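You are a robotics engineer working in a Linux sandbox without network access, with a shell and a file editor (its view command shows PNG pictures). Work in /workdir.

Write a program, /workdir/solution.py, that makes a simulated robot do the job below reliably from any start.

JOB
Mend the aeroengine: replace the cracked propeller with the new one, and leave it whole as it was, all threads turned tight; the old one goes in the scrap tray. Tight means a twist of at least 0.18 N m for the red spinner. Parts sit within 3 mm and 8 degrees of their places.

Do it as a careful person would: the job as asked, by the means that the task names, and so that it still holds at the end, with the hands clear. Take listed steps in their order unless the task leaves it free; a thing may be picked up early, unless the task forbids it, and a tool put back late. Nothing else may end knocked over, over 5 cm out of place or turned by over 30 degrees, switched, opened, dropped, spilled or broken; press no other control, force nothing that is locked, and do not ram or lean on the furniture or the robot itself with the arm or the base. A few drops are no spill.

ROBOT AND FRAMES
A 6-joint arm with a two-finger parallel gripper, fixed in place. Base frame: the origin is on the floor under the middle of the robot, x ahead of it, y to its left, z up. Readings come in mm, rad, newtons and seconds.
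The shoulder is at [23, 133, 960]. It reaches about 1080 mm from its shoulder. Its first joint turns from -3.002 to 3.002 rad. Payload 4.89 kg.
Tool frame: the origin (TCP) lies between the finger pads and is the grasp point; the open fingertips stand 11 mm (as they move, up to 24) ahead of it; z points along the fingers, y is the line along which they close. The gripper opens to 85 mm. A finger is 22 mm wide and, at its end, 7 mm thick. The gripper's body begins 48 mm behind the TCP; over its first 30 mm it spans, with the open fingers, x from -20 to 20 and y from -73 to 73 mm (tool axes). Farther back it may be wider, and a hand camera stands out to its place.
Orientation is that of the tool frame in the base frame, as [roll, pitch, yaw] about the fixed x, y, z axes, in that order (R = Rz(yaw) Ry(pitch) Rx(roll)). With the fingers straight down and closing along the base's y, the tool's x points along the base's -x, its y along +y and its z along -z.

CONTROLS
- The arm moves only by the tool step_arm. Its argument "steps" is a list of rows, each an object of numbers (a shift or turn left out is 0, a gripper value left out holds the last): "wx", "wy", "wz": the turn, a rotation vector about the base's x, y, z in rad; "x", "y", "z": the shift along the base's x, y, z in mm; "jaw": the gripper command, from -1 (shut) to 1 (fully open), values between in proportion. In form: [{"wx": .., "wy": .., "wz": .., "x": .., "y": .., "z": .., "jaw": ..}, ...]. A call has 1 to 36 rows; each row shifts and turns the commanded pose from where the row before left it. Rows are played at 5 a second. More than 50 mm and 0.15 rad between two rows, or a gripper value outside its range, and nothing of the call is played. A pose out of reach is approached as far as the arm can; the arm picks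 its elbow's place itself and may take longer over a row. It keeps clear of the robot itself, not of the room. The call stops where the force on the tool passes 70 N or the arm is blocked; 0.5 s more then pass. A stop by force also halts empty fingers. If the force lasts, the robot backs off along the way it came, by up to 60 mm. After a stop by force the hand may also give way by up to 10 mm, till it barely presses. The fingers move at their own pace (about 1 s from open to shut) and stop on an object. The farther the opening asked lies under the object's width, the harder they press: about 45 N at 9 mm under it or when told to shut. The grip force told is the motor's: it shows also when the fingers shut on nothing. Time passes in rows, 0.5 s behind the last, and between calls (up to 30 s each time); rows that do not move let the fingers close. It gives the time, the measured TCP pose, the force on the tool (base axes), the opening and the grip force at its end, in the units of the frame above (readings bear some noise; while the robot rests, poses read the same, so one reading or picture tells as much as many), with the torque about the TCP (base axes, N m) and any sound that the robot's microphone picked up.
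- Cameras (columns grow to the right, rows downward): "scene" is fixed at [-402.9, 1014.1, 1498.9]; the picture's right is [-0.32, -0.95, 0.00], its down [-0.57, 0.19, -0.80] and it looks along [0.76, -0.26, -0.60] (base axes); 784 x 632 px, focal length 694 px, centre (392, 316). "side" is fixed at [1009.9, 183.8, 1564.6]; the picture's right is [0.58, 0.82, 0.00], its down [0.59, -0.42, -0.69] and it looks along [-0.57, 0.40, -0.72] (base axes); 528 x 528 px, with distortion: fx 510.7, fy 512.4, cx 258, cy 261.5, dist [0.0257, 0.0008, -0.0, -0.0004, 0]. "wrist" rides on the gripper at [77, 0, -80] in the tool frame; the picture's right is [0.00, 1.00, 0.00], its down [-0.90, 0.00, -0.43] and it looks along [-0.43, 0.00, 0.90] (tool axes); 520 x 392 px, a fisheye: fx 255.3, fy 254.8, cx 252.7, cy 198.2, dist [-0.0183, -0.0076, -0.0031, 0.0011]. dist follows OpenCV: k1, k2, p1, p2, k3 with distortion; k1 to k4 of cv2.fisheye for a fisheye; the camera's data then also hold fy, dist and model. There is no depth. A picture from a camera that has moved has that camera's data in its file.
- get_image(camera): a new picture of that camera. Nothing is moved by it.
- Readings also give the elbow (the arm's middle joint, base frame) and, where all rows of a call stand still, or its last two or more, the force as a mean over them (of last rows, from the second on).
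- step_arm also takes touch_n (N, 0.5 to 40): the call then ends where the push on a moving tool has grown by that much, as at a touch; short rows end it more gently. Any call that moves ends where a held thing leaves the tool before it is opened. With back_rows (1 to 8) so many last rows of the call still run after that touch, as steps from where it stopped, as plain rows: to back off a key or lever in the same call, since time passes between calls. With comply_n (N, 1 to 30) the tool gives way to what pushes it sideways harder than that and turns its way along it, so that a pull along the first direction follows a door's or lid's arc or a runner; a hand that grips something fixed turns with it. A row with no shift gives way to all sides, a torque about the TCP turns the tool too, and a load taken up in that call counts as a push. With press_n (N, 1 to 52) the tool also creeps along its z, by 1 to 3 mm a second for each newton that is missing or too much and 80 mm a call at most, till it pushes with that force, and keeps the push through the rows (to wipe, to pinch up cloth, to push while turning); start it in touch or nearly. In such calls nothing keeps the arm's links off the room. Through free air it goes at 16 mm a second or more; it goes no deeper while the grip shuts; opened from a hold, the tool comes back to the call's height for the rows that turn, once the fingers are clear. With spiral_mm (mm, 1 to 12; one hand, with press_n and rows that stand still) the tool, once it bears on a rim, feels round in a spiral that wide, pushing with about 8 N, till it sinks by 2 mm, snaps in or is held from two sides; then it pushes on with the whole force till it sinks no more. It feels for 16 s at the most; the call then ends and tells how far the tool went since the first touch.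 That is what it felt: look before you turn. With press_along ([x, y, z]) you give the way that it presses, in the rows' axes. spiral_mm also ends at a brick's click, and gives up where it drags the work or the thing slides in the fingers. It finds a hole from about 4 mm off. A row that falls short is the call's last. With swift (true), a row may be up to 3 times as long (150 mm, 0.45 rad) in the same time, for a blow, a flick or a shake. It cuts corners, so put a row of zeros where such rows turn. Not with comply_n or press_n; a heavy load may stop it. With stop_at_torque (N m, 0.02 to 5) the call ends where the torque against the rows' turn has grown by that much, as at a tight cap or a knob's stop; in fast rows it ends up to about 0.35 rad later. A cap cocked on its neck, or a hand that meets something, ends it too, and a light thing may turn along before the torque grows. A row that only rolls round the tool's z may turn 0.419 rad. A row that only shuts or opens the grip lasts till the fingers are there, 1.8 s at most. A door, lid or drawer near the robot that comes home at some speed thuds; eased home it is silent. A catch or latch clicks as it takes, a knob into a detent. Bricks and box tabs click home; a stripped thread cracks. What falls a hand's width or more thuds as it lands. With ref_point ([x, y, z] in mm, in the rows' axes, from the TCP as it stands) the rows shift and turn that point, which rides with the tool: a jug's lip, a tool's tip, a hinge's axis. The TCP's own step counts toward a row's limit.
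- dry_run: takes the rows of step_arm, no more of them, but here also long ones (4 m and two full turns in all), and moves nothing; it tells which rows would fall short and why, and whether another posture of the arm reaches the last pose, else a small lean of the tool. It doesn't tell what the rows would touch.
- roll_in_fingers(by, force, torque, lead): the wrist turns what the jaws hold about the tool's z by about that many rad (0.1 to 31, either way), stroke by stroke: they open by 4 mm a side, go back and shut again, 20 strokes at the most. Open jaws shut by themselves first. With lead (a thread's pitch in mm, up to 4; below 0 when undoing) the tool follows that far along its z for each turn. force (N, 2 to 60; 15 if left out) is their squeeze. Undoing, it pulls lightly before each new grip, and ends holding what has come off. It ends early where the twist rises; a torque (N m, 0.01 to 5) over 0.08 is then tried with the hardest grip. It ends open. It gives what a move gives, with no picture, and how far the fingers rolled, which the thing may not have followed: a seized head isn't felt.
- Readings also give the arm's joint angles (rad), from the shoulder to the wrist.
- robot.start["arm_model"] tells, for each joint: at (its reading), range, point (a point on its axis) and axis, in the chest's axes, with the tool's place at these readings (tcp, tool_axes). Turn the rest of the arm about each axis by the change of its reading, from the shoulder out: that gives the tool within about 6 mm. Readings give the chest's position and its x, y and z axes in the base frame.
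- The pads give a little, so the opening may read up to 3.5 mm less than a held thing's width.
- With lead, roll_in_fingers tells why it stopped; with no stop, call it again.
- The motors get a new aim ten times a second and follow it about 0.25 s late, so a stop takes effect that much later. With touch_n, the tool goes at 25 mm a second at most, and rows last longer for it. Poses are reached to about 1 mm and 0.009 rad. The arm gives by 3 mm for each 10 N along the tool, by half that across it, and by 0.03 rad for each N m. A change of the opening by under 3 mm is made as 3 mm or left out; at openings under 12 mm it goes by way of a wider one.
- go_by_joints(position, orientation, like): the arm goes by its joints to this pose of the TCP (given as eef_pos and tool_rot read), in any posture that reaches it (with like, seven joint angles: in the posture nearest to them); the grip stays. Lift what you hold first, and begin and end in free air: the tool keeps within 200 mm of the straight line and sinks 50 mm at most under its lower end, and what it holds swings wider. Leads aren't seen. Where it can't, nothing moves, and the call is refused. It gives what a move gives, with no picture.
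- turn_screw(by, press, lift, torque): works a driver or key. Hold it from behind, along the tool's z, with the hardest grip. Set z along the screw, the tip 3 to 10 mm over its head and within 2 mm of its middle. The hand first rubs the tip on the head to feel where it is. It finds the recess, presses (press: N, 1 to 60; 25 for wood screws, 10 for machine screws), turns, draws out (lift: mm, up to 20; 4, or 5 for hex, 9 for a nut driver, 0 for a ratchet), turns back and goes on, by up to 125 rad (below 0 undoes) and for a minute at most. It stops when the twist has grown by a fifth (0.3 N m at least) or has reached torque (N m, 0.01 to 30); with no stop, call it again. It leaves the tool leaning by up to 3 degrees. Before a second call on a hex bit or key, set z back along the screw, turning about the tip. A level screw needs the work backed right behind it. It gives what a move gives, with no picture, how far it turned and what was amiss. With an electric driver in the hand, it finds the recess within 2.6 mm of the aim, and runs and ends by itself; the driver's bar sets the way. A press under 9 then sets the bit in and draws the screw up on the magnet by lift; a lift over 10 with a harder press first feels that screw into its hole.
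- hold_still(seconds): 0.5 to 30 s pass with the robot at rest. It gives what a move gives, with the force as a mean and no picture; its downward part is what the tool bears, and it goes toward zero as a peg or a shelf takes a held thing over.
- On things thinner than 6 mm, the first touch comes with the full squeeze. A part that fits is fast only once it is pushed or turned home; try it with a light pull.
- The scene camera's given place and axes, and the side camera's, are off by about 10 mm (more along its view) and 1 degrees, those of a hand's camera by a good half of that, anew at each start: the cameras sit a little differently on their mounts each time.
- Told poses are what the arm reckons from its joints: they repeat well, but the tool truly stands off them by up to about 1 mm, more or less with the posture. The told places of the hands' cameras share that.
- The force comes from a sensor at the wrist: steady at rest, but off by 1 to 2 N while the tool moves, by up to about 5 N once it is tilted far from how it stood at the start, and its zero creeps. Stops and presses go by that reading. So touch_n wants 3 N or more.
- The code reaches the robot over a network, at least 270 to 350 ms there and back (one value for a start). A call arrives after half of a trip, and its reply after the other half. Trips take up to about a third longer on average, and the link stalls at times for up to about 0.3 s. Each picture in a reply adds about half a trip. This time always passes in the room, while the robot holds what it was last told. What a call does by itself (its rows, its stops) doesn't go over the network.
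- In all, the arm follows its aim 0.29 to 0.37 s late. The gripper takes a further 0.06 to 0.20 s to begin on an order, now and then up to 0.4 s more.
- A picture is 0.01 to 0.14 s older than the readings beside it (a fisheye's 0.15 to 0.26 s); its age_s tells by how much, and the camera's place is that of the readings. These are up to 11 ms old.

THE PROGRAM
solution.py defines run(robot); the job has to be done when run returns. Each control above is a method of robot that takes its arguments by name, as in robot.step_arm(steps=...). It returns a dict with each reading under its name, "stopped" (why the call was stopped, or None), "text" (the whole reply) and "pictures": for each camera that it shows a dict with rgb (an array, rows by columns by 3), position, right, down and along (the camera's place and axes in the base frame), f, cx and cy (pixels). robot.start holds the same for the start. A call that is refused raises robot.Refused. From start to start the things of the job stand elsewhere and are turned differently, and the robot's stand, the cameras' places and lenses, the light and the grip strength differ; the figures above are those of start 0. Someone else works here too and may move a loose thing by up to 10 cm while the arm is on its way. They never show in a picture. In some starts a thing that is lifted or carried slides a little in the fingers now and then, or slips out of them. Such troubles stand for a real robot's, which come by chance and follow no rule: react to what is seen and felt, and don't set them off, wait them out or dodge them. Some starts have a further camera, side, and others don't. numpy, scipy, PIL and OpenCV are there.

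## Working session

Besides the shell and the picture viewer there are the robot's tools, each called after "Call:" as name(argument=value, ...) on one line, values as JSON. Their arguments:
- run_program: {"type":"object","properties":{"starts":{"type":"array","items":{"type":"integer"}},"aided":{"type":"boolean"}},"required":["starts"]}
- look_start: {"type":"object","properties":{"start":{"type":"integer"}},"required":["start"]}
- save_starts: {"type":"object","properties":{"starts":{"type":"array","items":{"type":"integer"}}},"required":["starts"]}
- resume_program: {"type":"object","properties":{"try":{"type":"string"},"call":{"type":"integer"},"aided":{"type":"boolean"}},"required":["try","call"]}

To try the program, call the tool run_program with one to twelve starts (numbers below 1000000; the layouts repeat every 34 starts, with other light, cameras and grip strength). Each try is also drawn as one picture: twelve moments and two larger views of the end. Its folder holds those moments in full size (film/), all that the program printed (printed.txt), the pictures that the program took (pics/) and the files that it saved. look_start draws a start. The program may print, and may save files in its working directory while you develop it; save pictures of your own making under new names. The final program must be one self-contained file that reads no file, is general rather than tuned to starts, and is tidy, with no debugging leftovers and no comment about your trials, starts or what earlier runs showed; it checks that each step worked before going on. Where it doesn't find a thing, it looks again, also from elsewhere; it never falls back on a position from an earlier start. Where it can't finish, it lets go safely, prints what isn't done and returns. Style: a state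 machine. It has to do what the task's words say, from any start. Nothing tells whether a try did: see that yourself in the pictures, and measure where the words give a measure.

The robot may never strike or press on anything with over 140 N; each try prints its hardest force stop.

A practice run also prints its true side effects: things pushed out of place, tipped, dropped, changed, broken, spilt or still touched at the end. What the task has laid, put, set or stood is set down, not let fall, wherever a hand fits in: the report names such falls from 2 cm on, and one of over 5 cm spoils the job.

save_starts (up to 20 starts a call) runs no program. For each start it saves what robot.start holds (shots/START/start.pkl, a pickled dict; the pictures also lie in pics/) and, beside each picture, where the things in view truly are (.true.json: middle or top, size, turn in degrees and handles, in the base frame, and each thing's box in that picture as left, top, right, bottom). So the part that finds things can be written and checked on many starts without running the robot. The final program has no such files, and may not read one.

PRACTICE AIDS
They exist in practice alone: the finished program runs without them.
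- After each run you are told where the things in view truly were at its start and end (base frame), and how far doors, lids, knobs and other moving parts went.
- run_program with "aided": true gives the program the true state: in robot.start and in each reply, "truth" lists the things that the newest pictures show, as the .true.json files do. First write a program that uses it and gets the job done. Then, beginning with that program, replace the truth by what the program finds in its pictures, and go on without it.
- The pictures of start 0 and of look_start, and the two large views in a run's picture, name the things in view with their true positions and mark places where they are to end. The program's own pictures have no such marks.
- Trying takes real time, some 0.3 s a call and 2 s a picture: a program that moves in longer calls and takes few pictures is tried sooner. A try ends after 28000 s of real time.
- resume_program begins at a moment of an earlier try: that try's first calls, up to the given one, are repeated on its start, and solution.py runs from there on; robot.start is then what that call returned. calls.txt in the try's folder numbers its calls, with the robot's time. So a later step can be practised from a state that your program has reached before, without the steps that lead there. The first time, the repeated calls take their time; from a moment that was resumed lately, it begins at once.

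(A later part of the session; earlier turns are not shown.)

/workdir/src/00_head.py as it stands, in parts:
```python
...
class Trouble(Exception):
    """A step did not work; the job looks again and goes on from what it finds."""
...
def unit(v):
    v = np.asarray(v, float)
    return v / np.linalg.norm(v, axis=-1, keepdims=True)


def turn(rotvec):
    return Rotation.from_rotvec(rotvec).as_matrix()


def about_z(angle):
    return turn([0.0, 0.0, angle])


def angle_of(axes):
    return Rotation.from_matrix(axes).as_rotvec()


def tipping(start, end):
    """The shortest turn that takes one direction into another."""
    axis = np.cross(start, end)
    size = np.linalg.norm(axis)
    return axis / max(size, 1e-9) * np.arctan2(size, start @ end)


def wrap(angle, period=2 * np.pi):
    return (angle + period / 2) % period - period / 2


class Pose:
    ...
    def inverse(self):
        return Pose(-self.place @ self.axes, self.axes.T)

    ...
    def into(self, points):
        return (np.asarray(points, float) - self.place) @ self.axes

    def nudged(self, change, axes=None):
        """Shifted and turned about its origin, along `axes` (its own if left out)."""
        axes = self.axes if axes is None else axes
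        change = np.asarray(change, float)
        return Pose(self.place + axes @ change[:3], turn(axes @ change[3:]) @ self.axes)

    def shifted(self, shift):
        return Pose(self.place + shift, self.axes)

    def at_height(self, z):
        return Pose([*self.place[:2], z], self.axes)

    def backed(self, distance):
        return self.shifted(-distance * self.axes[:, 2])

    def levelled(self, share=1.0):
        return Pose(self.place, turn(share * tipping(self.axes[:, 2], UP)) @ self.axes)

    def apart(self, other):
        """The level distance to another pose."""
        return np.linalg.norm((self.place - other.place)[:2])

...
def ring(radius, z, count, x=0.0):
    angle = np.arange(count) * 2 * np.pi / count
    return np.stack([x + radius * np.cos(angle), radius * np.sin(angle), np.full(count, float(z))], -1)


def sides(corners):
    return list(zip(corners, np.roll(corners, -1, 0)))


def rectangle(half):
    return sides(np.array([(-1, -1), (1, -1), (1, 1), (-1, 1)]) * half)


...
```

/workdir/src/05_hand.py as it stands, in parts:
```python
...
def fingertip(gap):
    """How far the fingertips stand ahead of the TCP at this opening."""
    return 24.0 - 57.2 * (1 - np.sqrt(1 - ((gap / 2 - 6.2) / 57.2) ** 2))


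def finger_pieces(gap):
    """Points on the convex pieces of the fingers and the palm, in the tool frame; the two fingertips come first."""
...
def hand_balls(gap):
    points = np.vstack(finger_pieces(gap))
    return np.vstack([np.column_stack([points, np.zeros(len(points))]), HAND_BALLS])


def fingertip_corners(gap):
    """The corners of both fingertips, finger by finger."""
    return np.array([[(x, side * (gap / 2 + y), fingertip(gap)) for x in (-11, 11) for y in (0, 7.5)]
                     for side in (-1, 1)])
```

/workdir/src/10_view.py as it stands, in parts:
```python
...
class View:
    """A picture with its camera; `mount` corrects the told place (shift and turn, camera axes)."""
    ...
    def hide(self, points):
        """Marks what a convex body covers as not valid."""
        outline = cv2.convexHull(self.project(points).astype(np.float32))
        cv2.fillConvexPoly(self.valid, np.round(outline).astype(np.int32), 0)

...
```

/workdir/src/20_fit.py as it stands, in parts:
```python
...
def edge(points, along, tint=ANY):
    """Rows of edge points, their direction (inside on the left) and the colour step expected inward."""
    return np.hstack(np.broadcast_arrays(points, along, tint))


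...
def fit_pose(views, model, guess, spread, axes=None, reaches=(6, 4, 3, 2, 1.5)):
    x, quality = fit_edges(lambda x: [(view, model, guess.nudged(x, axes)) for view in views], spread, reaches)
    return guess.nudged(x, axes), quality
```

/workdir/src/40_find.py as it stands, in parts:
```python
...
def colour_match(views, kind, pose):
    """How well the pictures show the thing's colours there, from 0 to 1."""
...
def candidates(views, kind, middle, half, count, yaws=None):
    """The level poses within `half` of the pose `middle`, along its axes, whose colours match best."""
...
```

```bash
cd /workdir && cat > src/50_arm.py <<'E'
# ---------------------------------------------------------------- the arm

UPPER_ARM, FOREARM, WRIST_SIDE, WRIST_BEND, WRIST_TO_TCP = 425.0, 392.0, 134.0, 100.0, 242.0
ROLL_LIMIT = 2.85


class Arm:
    def __init__(self, robot):
        self.robot = robot
        start = robot.start
        self.shoulder = np.add(start["chest position"], start["arm_model"]["point"][0])
        self.read(start)
        self.camera_on_tool = self.tool.inverse() @ View(start["pictures"]["wrist"]).told
        self.mount = np.zeros(6)

    def read(self, reply):
        self.tool = Pose(reply["eef_pos"], Rotation.from_euler("xyz", reply["tool_rot"]).as_matrix())
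        self.gap = float(np.clip(reply["finger_gap"], 0, FULL_GAP))
        self.moment = np.array(reply["moment"])
        return reply["stopped"]

    def look(self):
        view = View(self.robot.get_image(camera="wrist")["pictures"]["wrist"], self.mount)
        self.tool = view.told @ self.camera_on_tool.inverse()
        for piece in finger_pieces(self.gap):
            view.hide(self.tool.out(piece))
        return view

    def swing(self, place):
        """The first joint's angle that puts the wrist there."""
        x, y = (place - self.shoulder)[:2]
        return np.arctan2(y, x) - np.arcsin(WRIST_SIDE / max(np.hypot(x, y), WRIST_SIDE))

    def posture(self, tool):
        """Reach to spare, the last joint's angle, and balls round wrist and forearm."""
        along = tool.axes[:, 2]
        wrist = tool.place - WRIST_TO_TCP * along
        left = about_z(self.swing(wrist))[:, 1]
        outward = unit(np.cross(along, left))
        bend = wrist - WRIST_BEND * outward
        end = bend - WRIST_SIDE * left
        span = np.linalg.norm(end - self.shoulder)
        back = (self.shoulder - end) / span
        rise = np.arccos(np.clip((span ** 2 + FOREARM ** 2 - UPPER_ARM ** 2) / (2 * span * FOREARM), -1, 1))
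        elbow = end + FOREARM * (turn(rise * left) @ back)
        centres = np.vstack([np.linspace(wrist, bend, 3), np.linspace(bend, end, 4), np.linspace(end, elbow, 10)])
        roll = np.arctan2(np.cross(-outward, tool.axes[:, 0]) @ -along, -outward @ tool.axes[:, 0])
        return UPPER_ARM + FOREARM - span, roll, np.column_stack([centres, np.full(len(centres), 48.0)])

    def upright(self, place, roll=0.0):
        """The tool straight down, with the camera toward the robot and then turned by `roll`."""
        place = np.array(place, float)
        return Pose(place, about_z(self.swing(place) + np.pi + roll) @ DOWN)

    def way(self, start, goal, step, turn_step):
        """Poses on the line to the goal, turning the way round that the last joint allows."""
        leans = [tipping(-UP, pose.axes[:, 2]) for pose in (start, goal)]
        yaws = [Pose(pose.place, turn(-lean) @ pose.axes).yaw for pose, lean in zip((start, goal), leans)]
        expected = self.posture(goal)[1] - self.posture(start)[1] + wrap(self.swing(goal.place) - self.swing(start.place))
        spin = expected + wrap(yaws[1] - yaws[0] - expected)
        count = int(max(np.linalg.norm(goal.place - start.place) / step,
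                        (abs(spin) + np.linalg.norm(leans[1] - leans[0])) / turn_step)) + 1
        return [Pose(start.place + t * (goal.place - start.place),
                     turn(leans[0] + t * (leans[1] - leans[0])) @ about_z(yaws[0] + t * spin) @ DOWN)
                for t in np.arange(1, count + 1) / count]

    def move(self, goal, step=30.0, **guards):
        """Goes straight to the goal; returns why it stopped short, if it did."""
        poses = [self.tool] + self.way(self.tool, goal, step, min(0.14, step / 100))
        rows = [dict(zip(("x", "y", "z", "wx", "wy", "wz"),
                         map(float, [*(after.place - before.place), *angle_of(after.axes @ before.axes.T)])))
                for before, after in zip(poses, poses[1:])] + [{"x": 0.0}]
        for first in range(0, len(rows), 36):
            stopped = self.read(self.robot.step_arm(steps=rows[first:first + 36], **guards))
            if stopped:
                return stopped
        return None

    def go(self, goal, step=30.0, **guards):
        stopped = self.move(goal, step, **guards)
        if stopped:
            raise Trouble(f"a move was cut short ({stopped})")

    def settle(self, goal):
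        """Goes the last bit, and once more if the arm stands off."""
        for _ in range(3):
            if np.linalg.norm(goal.place - self.tool.place) < 0.4 and \
                    np.linalg.norm(angle_of(goal.axes @ self.tool.axes.T)) < 0.006:
                return
            self.go(goal, 8)

    def feel(self, distance, force=4.0):
        """Goes down until it touches; tells whether it did."""
        stopped = self.move(self.tool.shifted(-distance * UP), 2.0, touch_n=force)
        if stopped and "held thing left" in stopped:
            raise Trouble("the part left the fingers")
        return bool(stopped)

    def set_gap(self, gap):
        self.read(self.robot.step_arm(steps=[{"jaw": float(2 * gap / FULL_GAP - 1)}]))
        self.read(self.robot.step_arm(steps=[{"x": 0.0}]))

    def roll(self, direction, squeeze, torque):
        """Turns what the jaws hold along its thread until the robot tells of an end."""
        for _ in range(4):
            stopped = self.read(self.robot.roll_in_fingers(
                by=31 * direction, force=squeeze, torque=torque, lead=THREAD_PITCH * direction))
            if stopped:
                return stopped
        return "it turns without end"


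E
cat > src/60_world.py <<'E'
# ---------------------------------------------------------------- what stands where

THREAD_PITCH = 1.25
WORK_AREA = MAT_HALF + 50


@dataclass(frozen=True, eq=False)
class Part:
    """A part of the stack: its looks, half sizes, points on it, and the height of its middle on the engine."""
    kind: Kind
    half: np.ndarray
    skin: np.ndarray
    seat: float

    @property
    def round(self):
        return not self.kind.period


PROPELLER_SKIN = np.vstack([BLADE_SKIN[:, ::3, ::6].reshape(-1, 3), list(product((-1, 1), repeat=3)) * HUB_HALF])
OLD_PROPELLER, NEW_PROPELLER = (Part(kind, HUB_HALF, PROPELLER_SKIN, FLANGE_TOP + HUB_HALF[2]) for kind in (OLD, NEW))
HUB_PLATE = Part(PLATE, np.array([PLATE_RADIUS, PLATE_RADIUS, PLATE_HALF]),
                 np.vstack([ring(PLATE_RADIUS, z, 12) for z in (-PLATE_HALF, PLATE_HALF)]),
                 FLANGE_TOP + 2 * HUB_HALF[2] + PLATE_HALF)
RED_SPINNER = Part(SPINNER, np.array([SPINNER_RADIUS, SPINNER_RADIUS, SPINNER_HALF]),
                   SPINNER_SKIN.reshape(-1, 48, 3)[::2, ::4].reshape(-1, 3),
                   HUB_PLATE.seat + PLATE_HALF + SPINNER_HALF)
MENDED = [NEW_PROPELLER, HUB_PLATE, RED_SPINNER]


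def outside(excess):
    return np.linalg.norm(np.maximum(excess, 0), axis=-1) + np.minimum(excess.max(-1), 0)


def box(pose, middle, half):
    return lambda points: outside(np.abs(pose.into(points) - middle) - half)


def post(pose, radius, low, high):
    def distance(points):
        x, y, z = pose.into(points).T
        return outside(np.stack([np.hypot(x, y) - radius, np.maximum(z - high, low - z)], -1))
    return distance


def wedge(pose):
    def distance(points):
        x, y, z = pose.into(points).T
        front = (z * LEAFLET_TOP[0] - y * LEAFLET_TOP[1]) / np.linalg.norm(LEAFLET_TOP)
        back = ((y - LEAFLET_DEEP) * LEAFLET_TOP[1] + z * (LEAFLET_DEEP - LEAFLET_TOP[0])) / np.linalg.norm(LEAFLET_TOP)
        return outside(np.stack([np.maximum(x, -x - LEAFLET_LONG), np.maximum(front, back), z - LEAFLET_TOP[1]], -1)) - 6
    return distance


class World:
    """The poses of the things as last seen, and the parts that sit on the engine."""

    def __init__(self):
        self.mat = self.tray = self.leaflet = self.engine = None
        self.pin_angle = 0.0
        self.stack = [OLD_PROPELLER, HUB_PLATE, RED_SPINNER]
        self.loose = {}

    @property
    def level(self):
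        return self.mat.place[2]

    def seat(self, part):
        return self.engine @ Pose(part.seat * UP, about_z(self.pin_angle))

    def pose_of(self, part):
        return self.seat(part) if part in self.stack else self.loose.get(part)

    def in_tray(self, part):
        pose = self.loose.get(part)
        return pose is not None and (np.abs(self.tray.into(pose.out(part.skin))[:, :2]) < TRAY_HALF).all()

    def floor(self, points, border=0.0):
        """The height of the bench, the mat or the tray's floor under each point."""
        on_mat, in_tray = ((np.abs(pose.into(points)[..., :2]) < half).all(-1)
                           for pose, half in ((self.mat, MAT_HALF + border), (self.tray, TRAY_HALF)))
        return self.level + np.where(in_tray, TRAY_FLOOR, np.where(on_mat, 0, -MAT_THICK))

    def obstacles(self, but=None):
        """Distance functions of everything that the hand has to keep off."""
        engine = self.engine
        solids = [post(engine, FOOT_RADIUS, 0, 16), post(engine, 35, 0, 76), post(engine, 18, 0, FLANGE_TOP),
                  post(engine, 4, 0, SHAFT_TOP)]
        solids += [box(engine.nudged([0, 0, 0, 0, 0, k * CYLINDER_STEP]), (54, 0, 50), (25, 14, 19)) for k in range(7)]
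        if self.tray:
            solids += [box(self.tray, (*(0.97 * (start + end) / 2), 0), (*(np.abs(end - start) / 2 + 2), TRAY_HEIGHT))
                       for start, end in rectangle(TRAY_HALF)]
        if self.leaflet:
            solids.append(wedge(self.leaflet))
        for part in {*self.stack, *self.loose} - {but}:
            pose, (_, wide, high) = self.pose_of(part), part.half
            solids.append(post(pose, wide, -high, high) if part.round else box(pose, 0, (BLADE_REACH, wide, high)))
        return solids

    def resting(self, part, pose):
        """The pose level on whatever lies under it."""
        return pose.levelled().at_height(self.floor(pose.place) + part.half[2])

    def near_mat_edge(self, pose):
        return abs((np.abs(self.mat.into(pose.place)[:2]) - MAT_HALF).max()) < 22


def best_fit(views, kind, guesses, spread, axes=None, reaches=(6, 4, 3, 2, 1.5), least=0.55, colour=0.2):
    """The best of the fits from these guesses, if the pictures bear it out."""
    best = None
    for guess in guesses:
        pose, quality = fit_pose(views, kind.model, guess, spread, axes, reaches)
        if quality > least and colour_match(views, kind, pose) > colour:
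            best, least = pose, quality
            if quality > 0.85:
                break
    return best


E
cat > src/65_sight.py <<'E'
# ---------------------------------------------------------------- reading the pictures

LEVEL = [4, 4, 0, 0, 0, 0.06]
WIDE = (12, 9, 6, 4, 3, 2, 1.5)


def spot_mat(views, middle, half, levels):
    """Roughly where the mat is; its y points away from the robot."""
    found = [pose for z in levels for pose in candidates(views, MAT, middle.at_height(z), half, 1)]
    if not found:
        return None
    mat = max(found, key=lambda pose: colour_match(views, MAT, pose))
    return mat if mat.axes[:, 1] @ mat.place > 0 else mat.nudged([0, 0, 0, 0, 0, np.pi])


def fit_mat(views, mat):
    guesses = [mat.nudged([x, 0, 0, 0, 0, 0]) for x in (0, -25, 25)]
    return best_fit(views, MAT, guesses, [20, 20, 25, 0, 0, 0.08], reaches=(20, 16) + WIDE, least=0.5)


def find_leaflet(views, world):
    ahead = world.mat @ Pose([-MAT_HALF[0] - 80, -MAT_HALF[1], 3 - MAT_THICK])
    guesses = candidates(views, LEAFLET, ahead, (90, 110), 3, np.arange(-0.3, 0.31, 0.03))
    return best_fit(views, LEAFLET, guesses, [6, 10, 0, 0, 0, 0.04], reaches=WIDE[1:], least=0.5, colour=0.45)


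def find_fixture(views, world, kind, last, least):
    """Tray or engine: where it was last, or else anywhere on the mat."""
    pose = last and best_fit(views, kind, [last], LEVEL, least=least, colour=0.3)
    if pose is None:
        guesses = candidates(views, kind, world.mat, WORK_AREA, 4)
        pose = best_fit(views, kind, guesses, LEVEL, reaches=WIDE[1:], least=least + 0.05, colour=0.3)
    if pose and last:
        pose = pose.nudged([0, 0, 0, 0, 0, wrap(pose.yaw - last.yaw, kind.period) - (pose.yaw - last.yaw)])
    return pose


def find_pin_angle(views, world):
    """The drive pins lie along the cracked propeller."""
    hub = world.engine.shifted(OLD_PROPELLER.seat * UP)
    guess = max((hub.nudged([0, 0, 0, 0, 0, a]) for a in np.arange(0, np.pi, 0.03)),
                key=lambda pose: colour_match(views, OLD, pose))
    pose, quality = fit_pose(views, blades_model, guess, [0.5, 0.5, 0.5, 0, 0, 0.06])
    return wrap(pose.yaw - hub.yaw, np.pi) if quality > 0.5 else None


def calibrate(views, world, mount, level_spread):
    """Fits the hand camera's mount, the mat and the engine to pictures from several sides."""
    def poses(x):
        return world.mat.nudged([*x[6:9], 0, 0, x[9]]), world.engine.nudged([*x[10:12], x[8], 0, 0, x[12]])

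    def layout(x):
        mat, engine = poses(x)
        for view in views:
            view.camera = view.told.nudged(mount + x[:6])
        shown = ((mat_model, mat), (engine_model, engine), (spinner_model, engine.shifted(RED_SPINNER.seat * UP)))
        return [(view, model, pose) for view in views for model, pose in shown]

    spread = [6, 6, 10, 0.012, 0.012, 0.012, 10, 10, level_spread, 0.03, 10, 10, 0.05]
    x, quality = fit_edges(layout, spread, (24, 20, 16) + WIDE + (1.5,))
    if quality < 0.6:
        raise Trouble("the pictures of the engine do not agree")
    world.mat, world.engine = poses(x)
    return mount + x[:6]


def find_on_shaft(views, world, part):
    seat = world.seat(part)
    guesses = [seat.shifted(z * UP) for z in (0, 7, 14, 22)]
    spread = [0.7, 0.7, 4, 0.02, 0.02, 0 if part.round else 0.08]
    pose = best_fit(views, part.kind, guesses, spread, least=0.45, colour=0.1)
    return pose if pose and pose.apart(seat) < 3.5 and pose.place[2] > seat.place[2] - 3.5 else None


def fit_loose(views, world, part, guesses):
    """Fits a part that lies about; a propeller may have tipped over the mat's edge."""
    flat = [4, 4, 0, 0, 0, 0 if part.round else 0.06]
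    guesses = [world.resting(part, guess) for guess in guesses]
    tipped = [guess.at_height(world.level + 4).nudged([0, 0, 0, roll, 0, 0])
              for guess in guesses if not part.round and world.near_mat_edge(guess) for roll in (0, 0.55, -0.55)]
    plain = [guess for guess in guesses if part.round or not world.near_mat_edge(guess)]
    return (best_fit(views, part.kind, plain, flat, colour=0.35)
            or best_fit(views, part.kind, tipped, [4, 4, 2, 0.3, 0.05, 0.06], colour=0.15))


def find_loose(views, world, part):
    last = world.loose.get(part)
    pose = last and fit_loose(views, world, part, [last])
    if pose is None:
        guesses = candidates(views, part.kind, world.mat.shifted(part.half[2] * UP), WORK_AREA, 5)
        pose = fit_loose(views, world, part, [guess for guess in guesses if guess.apart(world.engine) > FOOT_RADIUS])
    return pose


def find_in_hand(view, tool, part, grip):
    """The part's pose in the tool frame; it may have slid or turned between the pads."""
    slides = [(0, 0, 0), (0, 5, 0), (5, 0, 0), (-5, 0, 0), (0, 0, 0.15), (0, 0, -0.15), (0, 0, 0.3), (0, 0, -0.3)]
    guesses = [(tool @ grip).nudged([x, 0, z, 0, pitch, 0], tool.axes) for x, z, pitch in slides]
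    spread = [3, 0.7, 2, 0.01, 0.03 if part.round else 0.1, 0 if part.round else 0.01]
    pose = best_fit([view], part.kind, guesses, spread, tool.axes, WIDE[1:], least=0.5, colour=0.0)
    return pose and tool.inverse() @ pose


E
cat > src/70_plan.py <<'E'
# ---------------------------------------------------------------- planning

SPARE_REACH, GRASP_ROOM, TRAVEL_ROOM = 5.0, 4.0, 10.0
APPROACH = 40.0


@dataclass
class Grasp:
    tool: Pose
    width: float
    opening: float


class Planner:
    def __init__(self, arm, world):
        self.arm, self.world = arm, world

    def room(self, tool, gap, solids, load=None):
        """How far hand, wrist and load keep off the obstacles; minus infinity where the arm cannot stand so."""
        spare, roll, links = self.arm.posture(tool)
        if spare < SPARE_REACH or abs(roll) > ROLL_LIMIT:
            return -np.inf
        balls = hand_balls(round(gap))
        if load is not None:
            balls = np.vstack([balls, np.column_stack([load, np.zeros(len(load))])])
        points, radii = np.vstack([tool.out(balls[:, :3]), links[:, :3]]), np.append(balls[:, 3], links[:, 3])
        return min((solid(points) - radii).min() for solid in solids)

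    def can_work(self, tool, gap, solids, load=None, room=GRASP_ROOM):
        """Whether the hand can come to this pose along its fingers."""
        return all(self.room(tool.backed(back), gap, solids, load) > room for back in (0, APPROACH, APPROACH / 2))

    def route(self, goal, load=None):
        """Stops on the lowest clear way to the goal."""
        arm, start, solids = self.arm, self.arm.tool, self.world.obstacles()
        ends = [self.room(pose, arm.gap, solids, load) for pose in (start, goal)]
        needed = min(TRAVEL_ROOM, *(room - 1 for room in ends if room > -np.inf))

        def raised(pose, z, pull):
            lifted = pose.backed(max(z - pose.place[2], 0) / -pose.axes[2, 2])
            return lifted.shifted(pull * unit((arm.shoulder - pose.place) * [1, 1, 0]))

        def clear(stops):
            return all(self.room(pose, arm.gap, solids, load) > needed
                       for first, second in zip([start] + stops, stops) for pose in arm.way(first, second, 12, 0.12))

        if clear([goal]):
            return [goal]
        for pull, height in product((0, 25, 60, 120), (90, 120, 150, 170, 190, 220)):
            stops = [raised(pose, self.world.level + height, pull) for pose in (start, goal)] + [goal]
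            if clear(stops):
                return stops
        raise Trouble("there is no clear way")

    def viewpoint(self, place, height, roll, load=None):
        """A pose from which the hand camera looks down on the place."""
        solids = self.world.obstacles()
        for pull, more in product(range(0, 200, 20), (0, 0.4, -0.4)):
            tool = self.arm.upright([*place[:2], self.world.level + height], roll + more)
            tool = tool.shifted(pull * unit((self.arm.shoulder - tool.place) * [1, 1, 0]) - 20 * tool.axes[:, 0])
            if self.room(tool, self.arm.gap, solids, load) > 1.5 * TRAVEL_ROOM:
                return tool
        raise Trouble("there is no place to look from")

    def reach_down(self, axes, through, width, bottom):
        """The tool along these axes through a point, with its fingertips just over what lies below."""
        tool = Pose(through, axes)
        corners = tool.out(np.vstack([fingertip_corners(gap).reshape(-1, 3) for gap in (width, width + 8)]))
        floor = np.maximum(self.world.floor(corners, 2.5), bottom)
        return tool.backed((floor + 1.7 - corners[:, 2]).max() / -axes[2, 2])

    def grasps(self, part, pose, square_only):
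        """Grasps across the part, the straightest first."""
        width = 2 * part.half[1]
        bottom = pose.place[2] - part.half[2] if pose.tilt < 0.15 else -np.inf
        yaws = pose.yaw + np.arange(0, 2 * np.pi, np.pi / 10 if part.round else np.pi)
        leans = [(0.0, 0.0)] if square_only else product(
            np.radians([0, 10, -10, 18, -18, 26, -26, 34, -34]), np.radians([0] if part is HUB_PLATE else [0, 6, -6, 12, -12]))
        options = []
        for (pitch, roll), yaw in product(leans, yaws):
            axes = about_z(yaw) @ turn([roll, 0, 0]) @ turn([0, pitch, 0]) @ DOWN
            tool = self.reach_down(axes, pose.place, width, bottom)
            options.append((abs(pitch) + 2 * abs(roll) + 0.02 * abs(self.arm.posture(tool)[1]), tool))
        return [tool for _, tool in sorted(options, key=lambda option: option[0])], width

    def grasp(self, part, pose, square_only=False):
        solids = self.world.obstacles(but=part)
        tools, width = self.grasps(part, pose, square_only)
        for tool in tools:
            for play in (18, 10):
                if self.can_work(tool, width + play, solids):
                    return Grasp(tool, width, width + play)
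        return None


E
cat > devhook.py <<'E'


# ======== dev hooks
import pickle as _pk, sys as _sys, time as _time, traceback as _tb
np.set_printoptions(suppress=True, precision=1, linewidth=250)
_S = dict(n=0, truth={}, t=0, arm=None, call=0, prev={})
_LOG = open('log.txt', 'w', buffering=1)
def log(*a): print('%5.0f #%d' % (_S['t'], _S['call']), *a, file=_LOG)
def _fmt(x):
    if isinstance(x, Pose): return 'P%s%s' % (x.place, np.degrees(Rotation.from_matrix(x.axes).as_euler('xyz')))
    if isinstance(x, Part): return x.kind.name
    if isinstance(x, Kind): return x.name
    if isinstance(x, Grasp): return 'G(%s w%.0f o%.0f)' % (_fmt(x.tool), x.width, x.opening)
    if isinstance(x, (float, np.floating)): return '%.2f' % x
    if isinstance(x, np.ndarray): return str(x)
    if isinstance(x, (str, bool, int, type(None))): return str(x)
    if callable(x): return getattr(x, '__name__', '')
    return ''
class _Spy:
    def __init__(s, r): s.r = r; s.start = r.start; s.Refused = r.Refused; s._t(r.start)
    def _t(s, o):
        tr = o.get('truth') or []
        if isinstance(tr, dict): tr = tr.get('things', [])
        for t in tr:
            n = t['name']; c = np.array(t.get('centre', t.get('top'))); p = _S['truth'].get(n); _S['truth'][n] = t
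            if p and (np.linalg.norm(c - p.get('centre', p.get('top'))) > 2.5 or p.get('tilt') != t.get('tilt')) and 'moves' not in t: log('      TRUTH', n, c, t.get('yaw'), t.get('tilt'))
    def __getattr__(s, name):
        def f(**k):
            o = getattr(s.r, name)(**k); _S['call'] += 1; _S['t'] = o.get('t', _S['t'])
            if name == 'get_image':
                s._t(o); a = _S['arm']; pic = o['pictures'][k['camera']]; tool = View(pic).told @ a.camera_on_tool.inverse()
                _pk.dump(dict(pic=pic, p=tool.place, R=tool.axes, gap=a.gap, mount=a.mount, truth=dict(_S['truth']), world=_snap()), open('%03d.pkl' % _S['n'], 'wb')); log('    pic', _S['n'], _fmt(tool)); _S['n'] += 1
            elif o.get('stopped') or name != 'step_arm' or len(k) > 1 or 'jaw' in k['steps'][0]:
                log('    ', name, {a: b for a, b in k.items() if a != 'steps'}, np.array(o['eef_pos']), 'gap', o['finger_gap'], 'F', o['force'], 'Mz', o['moment'][2], o.get('fingers rolled', ''), str(o.get('stopped'))[:110])
            return o
        return f
def _snap():
    w = _S.get('world'); f = lambda p: None if p is None else (p.place, p.axes)
    return w and dict(mat=f(w.mat), tray=f(w.tray), leaflet=f(w.leaflet), engine=f(w.engine), pin_angle=w.pin_angle, stack=[p.kind.name for p in w.stack], loose={k.kind.name: f(p) for k, p in w.loose.items()})
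def _trace(f, pre=False):
    def g(*a, **k):
        t = _time.process_time(); _S['q'] = []
        if pre: log('==', f.__name__, *filter(None, map(_fmt, a)))
        try: r = f(*a, **k)
        except Trouble as e: log('  !!', f.__name__, e); raise
        if not pre: log('  ', f.__name__, *filter(None, map(_fmt, a)), '->', _fmt(r), ' '.join(_S['q'][:8]), '(%.1fs)' % (_time.process_time() - t))
        return r
    g.__name__ = f.__name__
    return g
_fe = fit_edges
def fit_edges(*a):
    r = _fe(*a); _S.setdefault('q', []).append('q%.2f' % r[1]); return r
for _n in 'spot_mat fit_mat find_leaflet find_fixture find_pin_angle calibrate find_on_shaft find_loose find_in_hand'.split(): globals()[_n] = _trace(globals()[_n])
for _n in ('grasp', 'parking', 'mounting'):
    if hasattr(Planner, _n): setattr(Planner, _n, _trace(getattr(Planner, _n)))
for _n in 'survey measure choose find unscrew grasp set_down mount tighten inspect recover give_up'.split():
    if hasattr(Job, _n): setattr(Job, _n, _trace(getattr(Job, _n), True))
_ai, _wi = Arm.__init__, World.__init__
def _ai2(s, r): _S['arm'] = s; _ai(s, r)
def _wi2(s): _S['world'] = s; _wi(s)
Arm.__init__, World.__init__ = _ai2, _wi2
_run = run
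def run(robot):
    try: _run(_Spy(robot))
    except Exception: log(_tb.format_exc()); print(_tb.format_exc()[-600:])
E
cat > src/80_job.py <<'E'
# ---------------------------------------------------------------- the job

class Job:
    def __init__(self, robot):
        self.robot = robot
        self.arm, self.world = Arm(robot), World()
        self.plan = Planner(self.arm, self.world)
        self.part = self.grip = None

    @property
    def load(self):
        return None if self.grip is None else self.grip.out(self.part.skin)

    def travel(self, goal):
        for stop in self.plan.route(goal, self.load):
            self.arm.go(stop)

    def look_at(self, place, height=175, roll=0.0):
        self.travel(self.plan.viewpoint(place, height, roll, self.load))
        return self.arm.look()

    def overview(self, mat, z):
        """A picture of the whole mat, from its near side."""
        tool = Pose([*mat.out([0, -40, 0])[:2], z], about_z(mat.yaw - np.pi / 2) @ DOWN)
        while self.arm.posture(tool)[0] < 3 * SPARE_REACH:
            tool = tool.shifted(10 * unit((self.arm.shoulder - tool.place) * [1, 1, 0]))
        self.arm.go(tool, 40)
        return self.arm.look()

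    def first_sights(self):
        """Sets of pictures to look for the mat in: the fixed cameras, then the hand's from several sides."""
        pictures = self.robot.start["pictures"]
        for name in ("scene", "side"):
            if name in pictures:
                yield [View(pictures[name]), View(pictures["wrist"])]
        z = self.arm.tool.place[2]
        for bearing in (0.0, 0.8, 1.6, -0.8):
            self.arm.go(self.arm.upright([*(about_z(bearing) @ [650, 0, 0])[:2], z]), 40)
            yield [self.arm.look()]

    def survey(self):
        arm, world = self.arm, self.world
        for views in self.first_sights():
            rough = spot_mat(views, Pose([300, 0, 0]), (700, 1000), arm.shoulder[2] - np.arange(20, 321, 40))
            if rough is None:
                continue
            views = [self.overview(rough, arm.tool.place[2])]
            rough = spot_mat(views, rough, (250, 250), rough.place[2] + np.arange(-120, 121, 20))
            world.mat = rough and fit_mat(views, rough)
            if world.mat:
                break
        else:
            raise Trouble("the mat is not to be seen")
        views = [self.overview(world.mat, world.level + 280)]
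        world.mat = fit_mat(views, world.mat) or world.mat
        world.engine = find_fixture(views, world, ENGINE, None, 0.4)
        if world.engine is None:
            raise Trouble("the engine is not to be seen")
        world.leaflet = find_leaflet(views, world)
        self.views = views
        return self.measure

    def measure(self):
        arm, world = self.arm, self.world
        views = self.views + [self.look_at(world.engine.place, 205, roll) for roll in (-1.5, 1.5, 0)]
        arm.mount = calibrate(views, world, arm.mount, 10)
        arm.set_gap(0)
        top = world.engine.place + (RED_SPINNER.seat + SPINNER_HALF) * UP
        above = arm.upright(top + (fingertip(0) + 22) * UP)
        above = above.shifted(3.5 * above.axes[:, 1])
        arm.go(above)
        if not arm.feel(44):
            raise Trouble("the spinner was not felt")
        rise = (arm.tool.place[2] - fingertip(0) - top[2]) * UP
        world.mat, world.engine = world.mat.shifted(rise), world.engine.shifted(rise)
        arm.go(arm.tool.backed(8), 8)
        arm.set_gap(FULL_GAP)
        views.append(arm.look())
        arm.mount = calibrate(views, world, arm.mount, 0)
        world.pin_angle = find_pin_angle(views, world)
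        world.tray = find_fixture(views[:1], world, TRAY, None, 0.45)
        world.leaflet = find_leaflet(views, world)
        world.loose[NEW_PROPELLER] = find_loose(views[:1], world, NEW_PROPELLER)
        if world.loose[NEW_PROPELLER] is None:
            del world.loose[NEW_PROPELLER]
        return None


def run(robot):
    job = Job(robot)
    state = job.survey
    while state:
        state = state()
    for u, h in ((-260, 170),):
        v = job.look_at(job.world.mat.out([u, 0, 0]), h)
        p = find_loose([v], job.world, NEW_PROPELLER)
        if p: job.plan.grasp(NEW_PROPELLER, p)
E
cat > build.sh <<'E'
#!/bin/bash
cd /workdir; cat src/*.py > final.py; if [ "$1" = final ]; then cp final.py solution.py; else cat final.py devhook.py $1 > solution.py; fi; python3 -m py_compile solution.py && wc -l solution.py
E
chmod +x build.sh; ./build.sh
```

```text
1112 solution.py
```

Call:
run_program(starts=[4,19,28,32], aided=true)

```text
start 4: the program ran to its end; ended at 43 s after 20 calls; force stops 0; side effects: none; picture: runs/012_start4/film.png
truly, at the start (base frame, mm): model aeroengine middle [522.0, 535.0, 850.0], turned -7.0 degrees; new propeller middle [299.0, 743.0, 794.0], turned 43.0 degrees; hub plate middle [521.0, 533.0, 895.0], turned -7.0 degrees; red spinner middle [521.0, 533.0, 918.0], turned -7.0 degrees; cracked propeller middle [521.0, 533.0, 884.0], turned -7.0 degrees; scrap tray top [672.0, 407.0, 793.0], turned -45.0 degrees; teal project board middle [517.0, 563.0, 784.0], turned -45.0 degrees
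truly, at the end (base frame, mm): model aeroengine middle [522.0, 535.0, 850.0], turned -7.0 degrees; new propeller middle [299.0, 743.0, 794.0], turned 43.0 degrees; hub plate middle [521.0, 533.0, 895.0], turned -7.0 degrees; red spinner middle [521.0, 533.0, 918.0], turned -7.0 degrees; cracked propeller middle [521.0, 533.0, 884.0], turned -7.0 degrees; scrap tray top [672.0, 407.0, 793.0], turned -45.0 degrees; timer dial middle [537.0, 841.0, 828.0], turned to 0.0 degrees (shut 0.0, open 355.0); kitchen timer middle [537.0, 841.0, 797.0], turned -45.0 degrees; black computer mouse middle [494.0, 962.0, 801.0], turned -42.0 degrees; aeroengine leaflet middle [131.0, 966.0, 913.0], turned -51.0 degrees; right mouse button middle [524.0, 969.0, 810.0], turned to -0.0 degrees (shut 0.0, open 2.0); left mouse button middle [497.0, 992.0, 810.0], turned to -0.0 degrees (shut 0.0, open 2.0); scroll wheel middle [516.0, 986.0, 802.0], turned to 0.0 degrees (shut 0.0, open 360.0); teal project board middle [517.0, 563.0, 784.0], turned -45.0 degrees; steel parts dish middle [636.0, 771.0, 801.0], turned -45.0 degrees; steel tweezers middle [383.0, 1107.0, 788.0], turned 88.0 degrees
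truly, parts that move: timer dial turns from 0 (shut) to 355 (open) degrees: 0 at the start, 0 to 0 on the way, 0 at the end; right mouse button turns from 0 (shut) to 2 (open) degrees: -0 at the start, -0 to -0 on the way, -0 at the end; left mouse button turns from 0 (shut) to 2 (open) degrees: -0 at the start, -0 to -0 on the way, -0 at the end; scroll wheel turns from 0 (shut) to 360 (open) degrees: 0 at the start, 0 to 0 on the way, 0 at the end

start 19: the program ran to its end; ended at 45 s after 20 calls; force stops 0; side effects: none; picture: runs/012_start19/film.png
truly, at the start (base frame, mm): model aeroengine middle [644.0, 611.0, 850.0], turned -97.0 degrees; new propeller middle [453.0, 747.0, 793.0], turned -138.0 degrees; hub plate middle [643.0, 611.0, 895.0], turned -97.0 degrees; red spinner middle [643.0, 611.0, 918.0], turned -97.0 degrees; cracked propeller middle [643.0, 611.0, 884.0], turned -97.0 degrees; scrap tray top [823.0, 406.0, 793.0], turned -46.0 degrees
truly, at the end (base frame, mm): model aeroengine middle [644.0, 611.0, 850.0], turned -97.0 degrees; new propeller middle [453.0, 747.0, 793.0], turned -138.0 degrees; hub plate middle [643.0, 611.0, 895.0], turned -97.0 degrees; red spinner middle [643.0, 611.0, 918.0], turned -97.0 degrees; cracked propeller middle [643.0, 611.0, 884.0], turned -97.0 degrees; scrap tray top [823.0, 406.0, 793.0], turned -46.0 degrees; timer dial middle [678.0, 842.0, 828.0], turned to 0.0 degrees (shut 0.0, open 355.0); kitchen timer middle [678.0, 842.0, 797.0], turned -45.0 degrees; teal project board middle [670.0, 564.0, 784.0], turned -46.0 degrees; aeroengine leaflet middle [293.0, 954.0, 913.0], turned -47.0 degrees; black computer mouse middle [635.0, 963.0, 801.0], turned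 -42.0 degrees; right mouse button middle [665.0, 970.0, 810.0], turned to -0.0 degrees (shut 0.0, open 2.0); left mouse button middle [638.0, 992.0, 810.0], turned to -0.0 degrees (shut 0.0, open 2.0); steel parts dish middle [778.0, 771.0, 801.0], turned -45.0 degrees; steel tweezers middle [524.0, 1107.0, 788.0], turned 88.0 degrees; tweezer leg middle [529.0, 1099.0, 788.0], turned to -0.0 degrees (shut 0.0, open 6.0)
truly, parts that move: timer dial turns from 0 (shut) to 355 (open) degrees: 0 at the start, 0 to 0 on the way, 0 at the end; right mouse button turns from 0 (shut) to 2 (open) degrees: -0 at the start, -0 to -0 on the way, -0 at the end; left mouse button turns from 0 (shut) to 2 (open) degrees: -0 at the start, -0 to -0 on the way, -0 at the end; scroll wheel turns from 0 (shut) to 360 (open) degrees: 0 at the start, 0 to 0 on the way, 0 at the end; tweezer leg turns from 0 (shut) to 6 (open) degrees: -0 at the start, -0 to -0 on the way, -0 at the end

start 28: the program ran to its end; ended at 43 s after 20 calls; force stops 0; side effects: none; picture: runs/012_start28/film.png
truly, at the start (base frame, mm): model aeroengine middle [434.0, 696.0, 850.0], turned -85.0 degrees; new propeller middle [374.0, 910.0, 792.0], turned 44.0 degrees; hub plate middle [432.0, 696.0, 895.0], turned -85.0 degrees; red spinner middle [432.0, 696.0, 918.0], turned -85.0 degrees; cracked propeller middle [432.0, 696.0, 884.0], turned -85.0 degrees; scrap tray top [667.0, 490.0, 793.0], turned -46.0 degrees
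truly, at the end (base frame, mm): model aeroengine middle [434.0, 696.0, 850.0], turned -85.0 degrees; new propeller middle [374.0, 910.0, 792.0], turned 44.0 degrees; hub plate middle [432.0, 696.0, 895.0], turned -85.0 degrees; red spinner middle [432.0, 696.0, 918.0], turned -85.0 degrees; cracked propeller middle [432.0, 696.0, 884.0], turned -85.0 degrees; scrap tray top [667.0, 490.0, 793.0], turned -46.0 degrees; timer dial middle [537.0, 912.0, 828.0], turned to 0.0 degrees (shut 0.0, open 355.0); kitchen timer middle [537.0, 912.0, 797.0], turned -45.0 degrees; black computer mouse middle [494.0, 1033.0, 801.0], turned -42.0 degrees; teal project board middle [514.0, 648.0, 784.0], turned -46.0 degrees; right mouse button middle [524.0, 1040.0, 810.0], turned to -0.0 degrees (shut 0.0, open 2.0); left mouse button middle [497.0, 1063.0, 810.0], turned to -0.0 degrees (shut 0.0, open 2.0); aeroengine leaflet middle [100.0, 1053.0, 913.0], turned -42.0 degrees; steel parts dish middle [636.0, 841.0, 801.0], turned -45.0 degrees; steel tweezers middle [383.0, 1178.0, 788.0], turned 88.0 degrees; tweezer leg middle [388.0, 1170.0, 788.0], turned to -0.0 degrees (shut 0.0, open 6.0)
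truly, parts that move: timer dial turns from 0 (shut) to 355 (open) degrees: 0 at the start, 0 to 0 on the way, 0 at the end; right mouse button turns from 0 (shut) to 2 (open) degrees: -0 at the start, -0 to -0 on the way, -0 at the end; left mouse button turns from 0 (shut) to 2 (open) degrees: -0 at the start, -0 to -0 on the way, -0 at the end; scroll wheel turns from 0 (shut) to 360 (open) degrees: 0 at the start, 0 to 0 on the way, 0 at the end; tweezer leg turns from 0 (shut) to 6 (open) degrees: -0 at the start, -0 to -0 on the way, -0 at the end

start 32: the program ran to its end; ended at 44 s after 20 calls; force stops 0; side effects: none; picture: runs/012_start32/film.png
truly, at the start (base frame, mm): model aeroengine middle [419.0, 661.0, 850.0], turned -10.0 degrees; new propeller middle [296.0, 811.0, 794.0], turned -137.0 degrees; hub plate middle [419.0, 660.0, 895.0], turned -10.0 degrees; red spinner middle [419.0, 660.0, 918.0], turned -10.0 degrees; cracked propeller middle [419.0, 660.0, 884.0], turned -10.0 degrees; scrap tray top [649.0, 454.0, 793.0], turned -43.0 degrees
truly, at the end (base frame, mm): model aeroengine middle [419.0, 661.0, 850.0], turned -10.0 degrees; new propeller middle [296.0, 811.0, 794.0], turned -137.0 degrees; hub plate middle [419.0, 660.0, 895.0], turned -10.0 degrees; red spinner middle [419.0, 660.0, 918.0], turned -10.0 degrees; cracked propeller middle [419.0, 660.0, 884.0], turned -10.0 degrees; scrap tray top [649.0, 454.0, 793.0], turned -43.0 degrees; timer dial middle [502.0, 877.0, 828.0], turned to 0.0 degrees (shut 0.0, open 355.0); kitchen timer middle [502.0, 877.0, 797.0], turned -45.0 degrees; black computer mouse middle [459.0, 998.0, 801.0], turned -42.0 degrees; right mouse button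 middle [489.0, 1005.0, 810.0], turned to -0.0 degrees (shut 0.0, open 2.0); left mouse button middle [462.0, 1027.0, 810.0], turned to -0.0 degrees (shut 0.0, open 2.0); teal project board middle [487.0, 604.0, 784.0], turned -43.0 degrees; scroll wheel middle [480.0, 1021.0, 802.0], turned to 0.0 degrees (shut 0.0, open 360.0); aeroengine leaflet middle [66.0, 1017.0, 913.0], turned -47.0 degrees; steel parts dish middle [601.0, 806.0, 801.0], turned -45.0 degrees; steel tweezers middle [347.0, 1142.0, 788.0], turned 88.0 degrees
truly, parts that move: timer dial turns from 0 (shut) to 355 (open) degrees: 0 at the start, 0 to 0 on the way, 0 at the end; right mouse button turns from 0 (shut) to 2 (open) degrees: -0 at the start, -0 to -0 on the way, -0 at the end; scroll wheel turns from 0 (shut) to 360 (open) degrees: 0 at the start, 0 to 0 on the way, 0 at the end; left mouse button turns from 0 (shut) to 2 (open) degrees: -0 at the start, -0 to -0 on the way, -0 at the end
```

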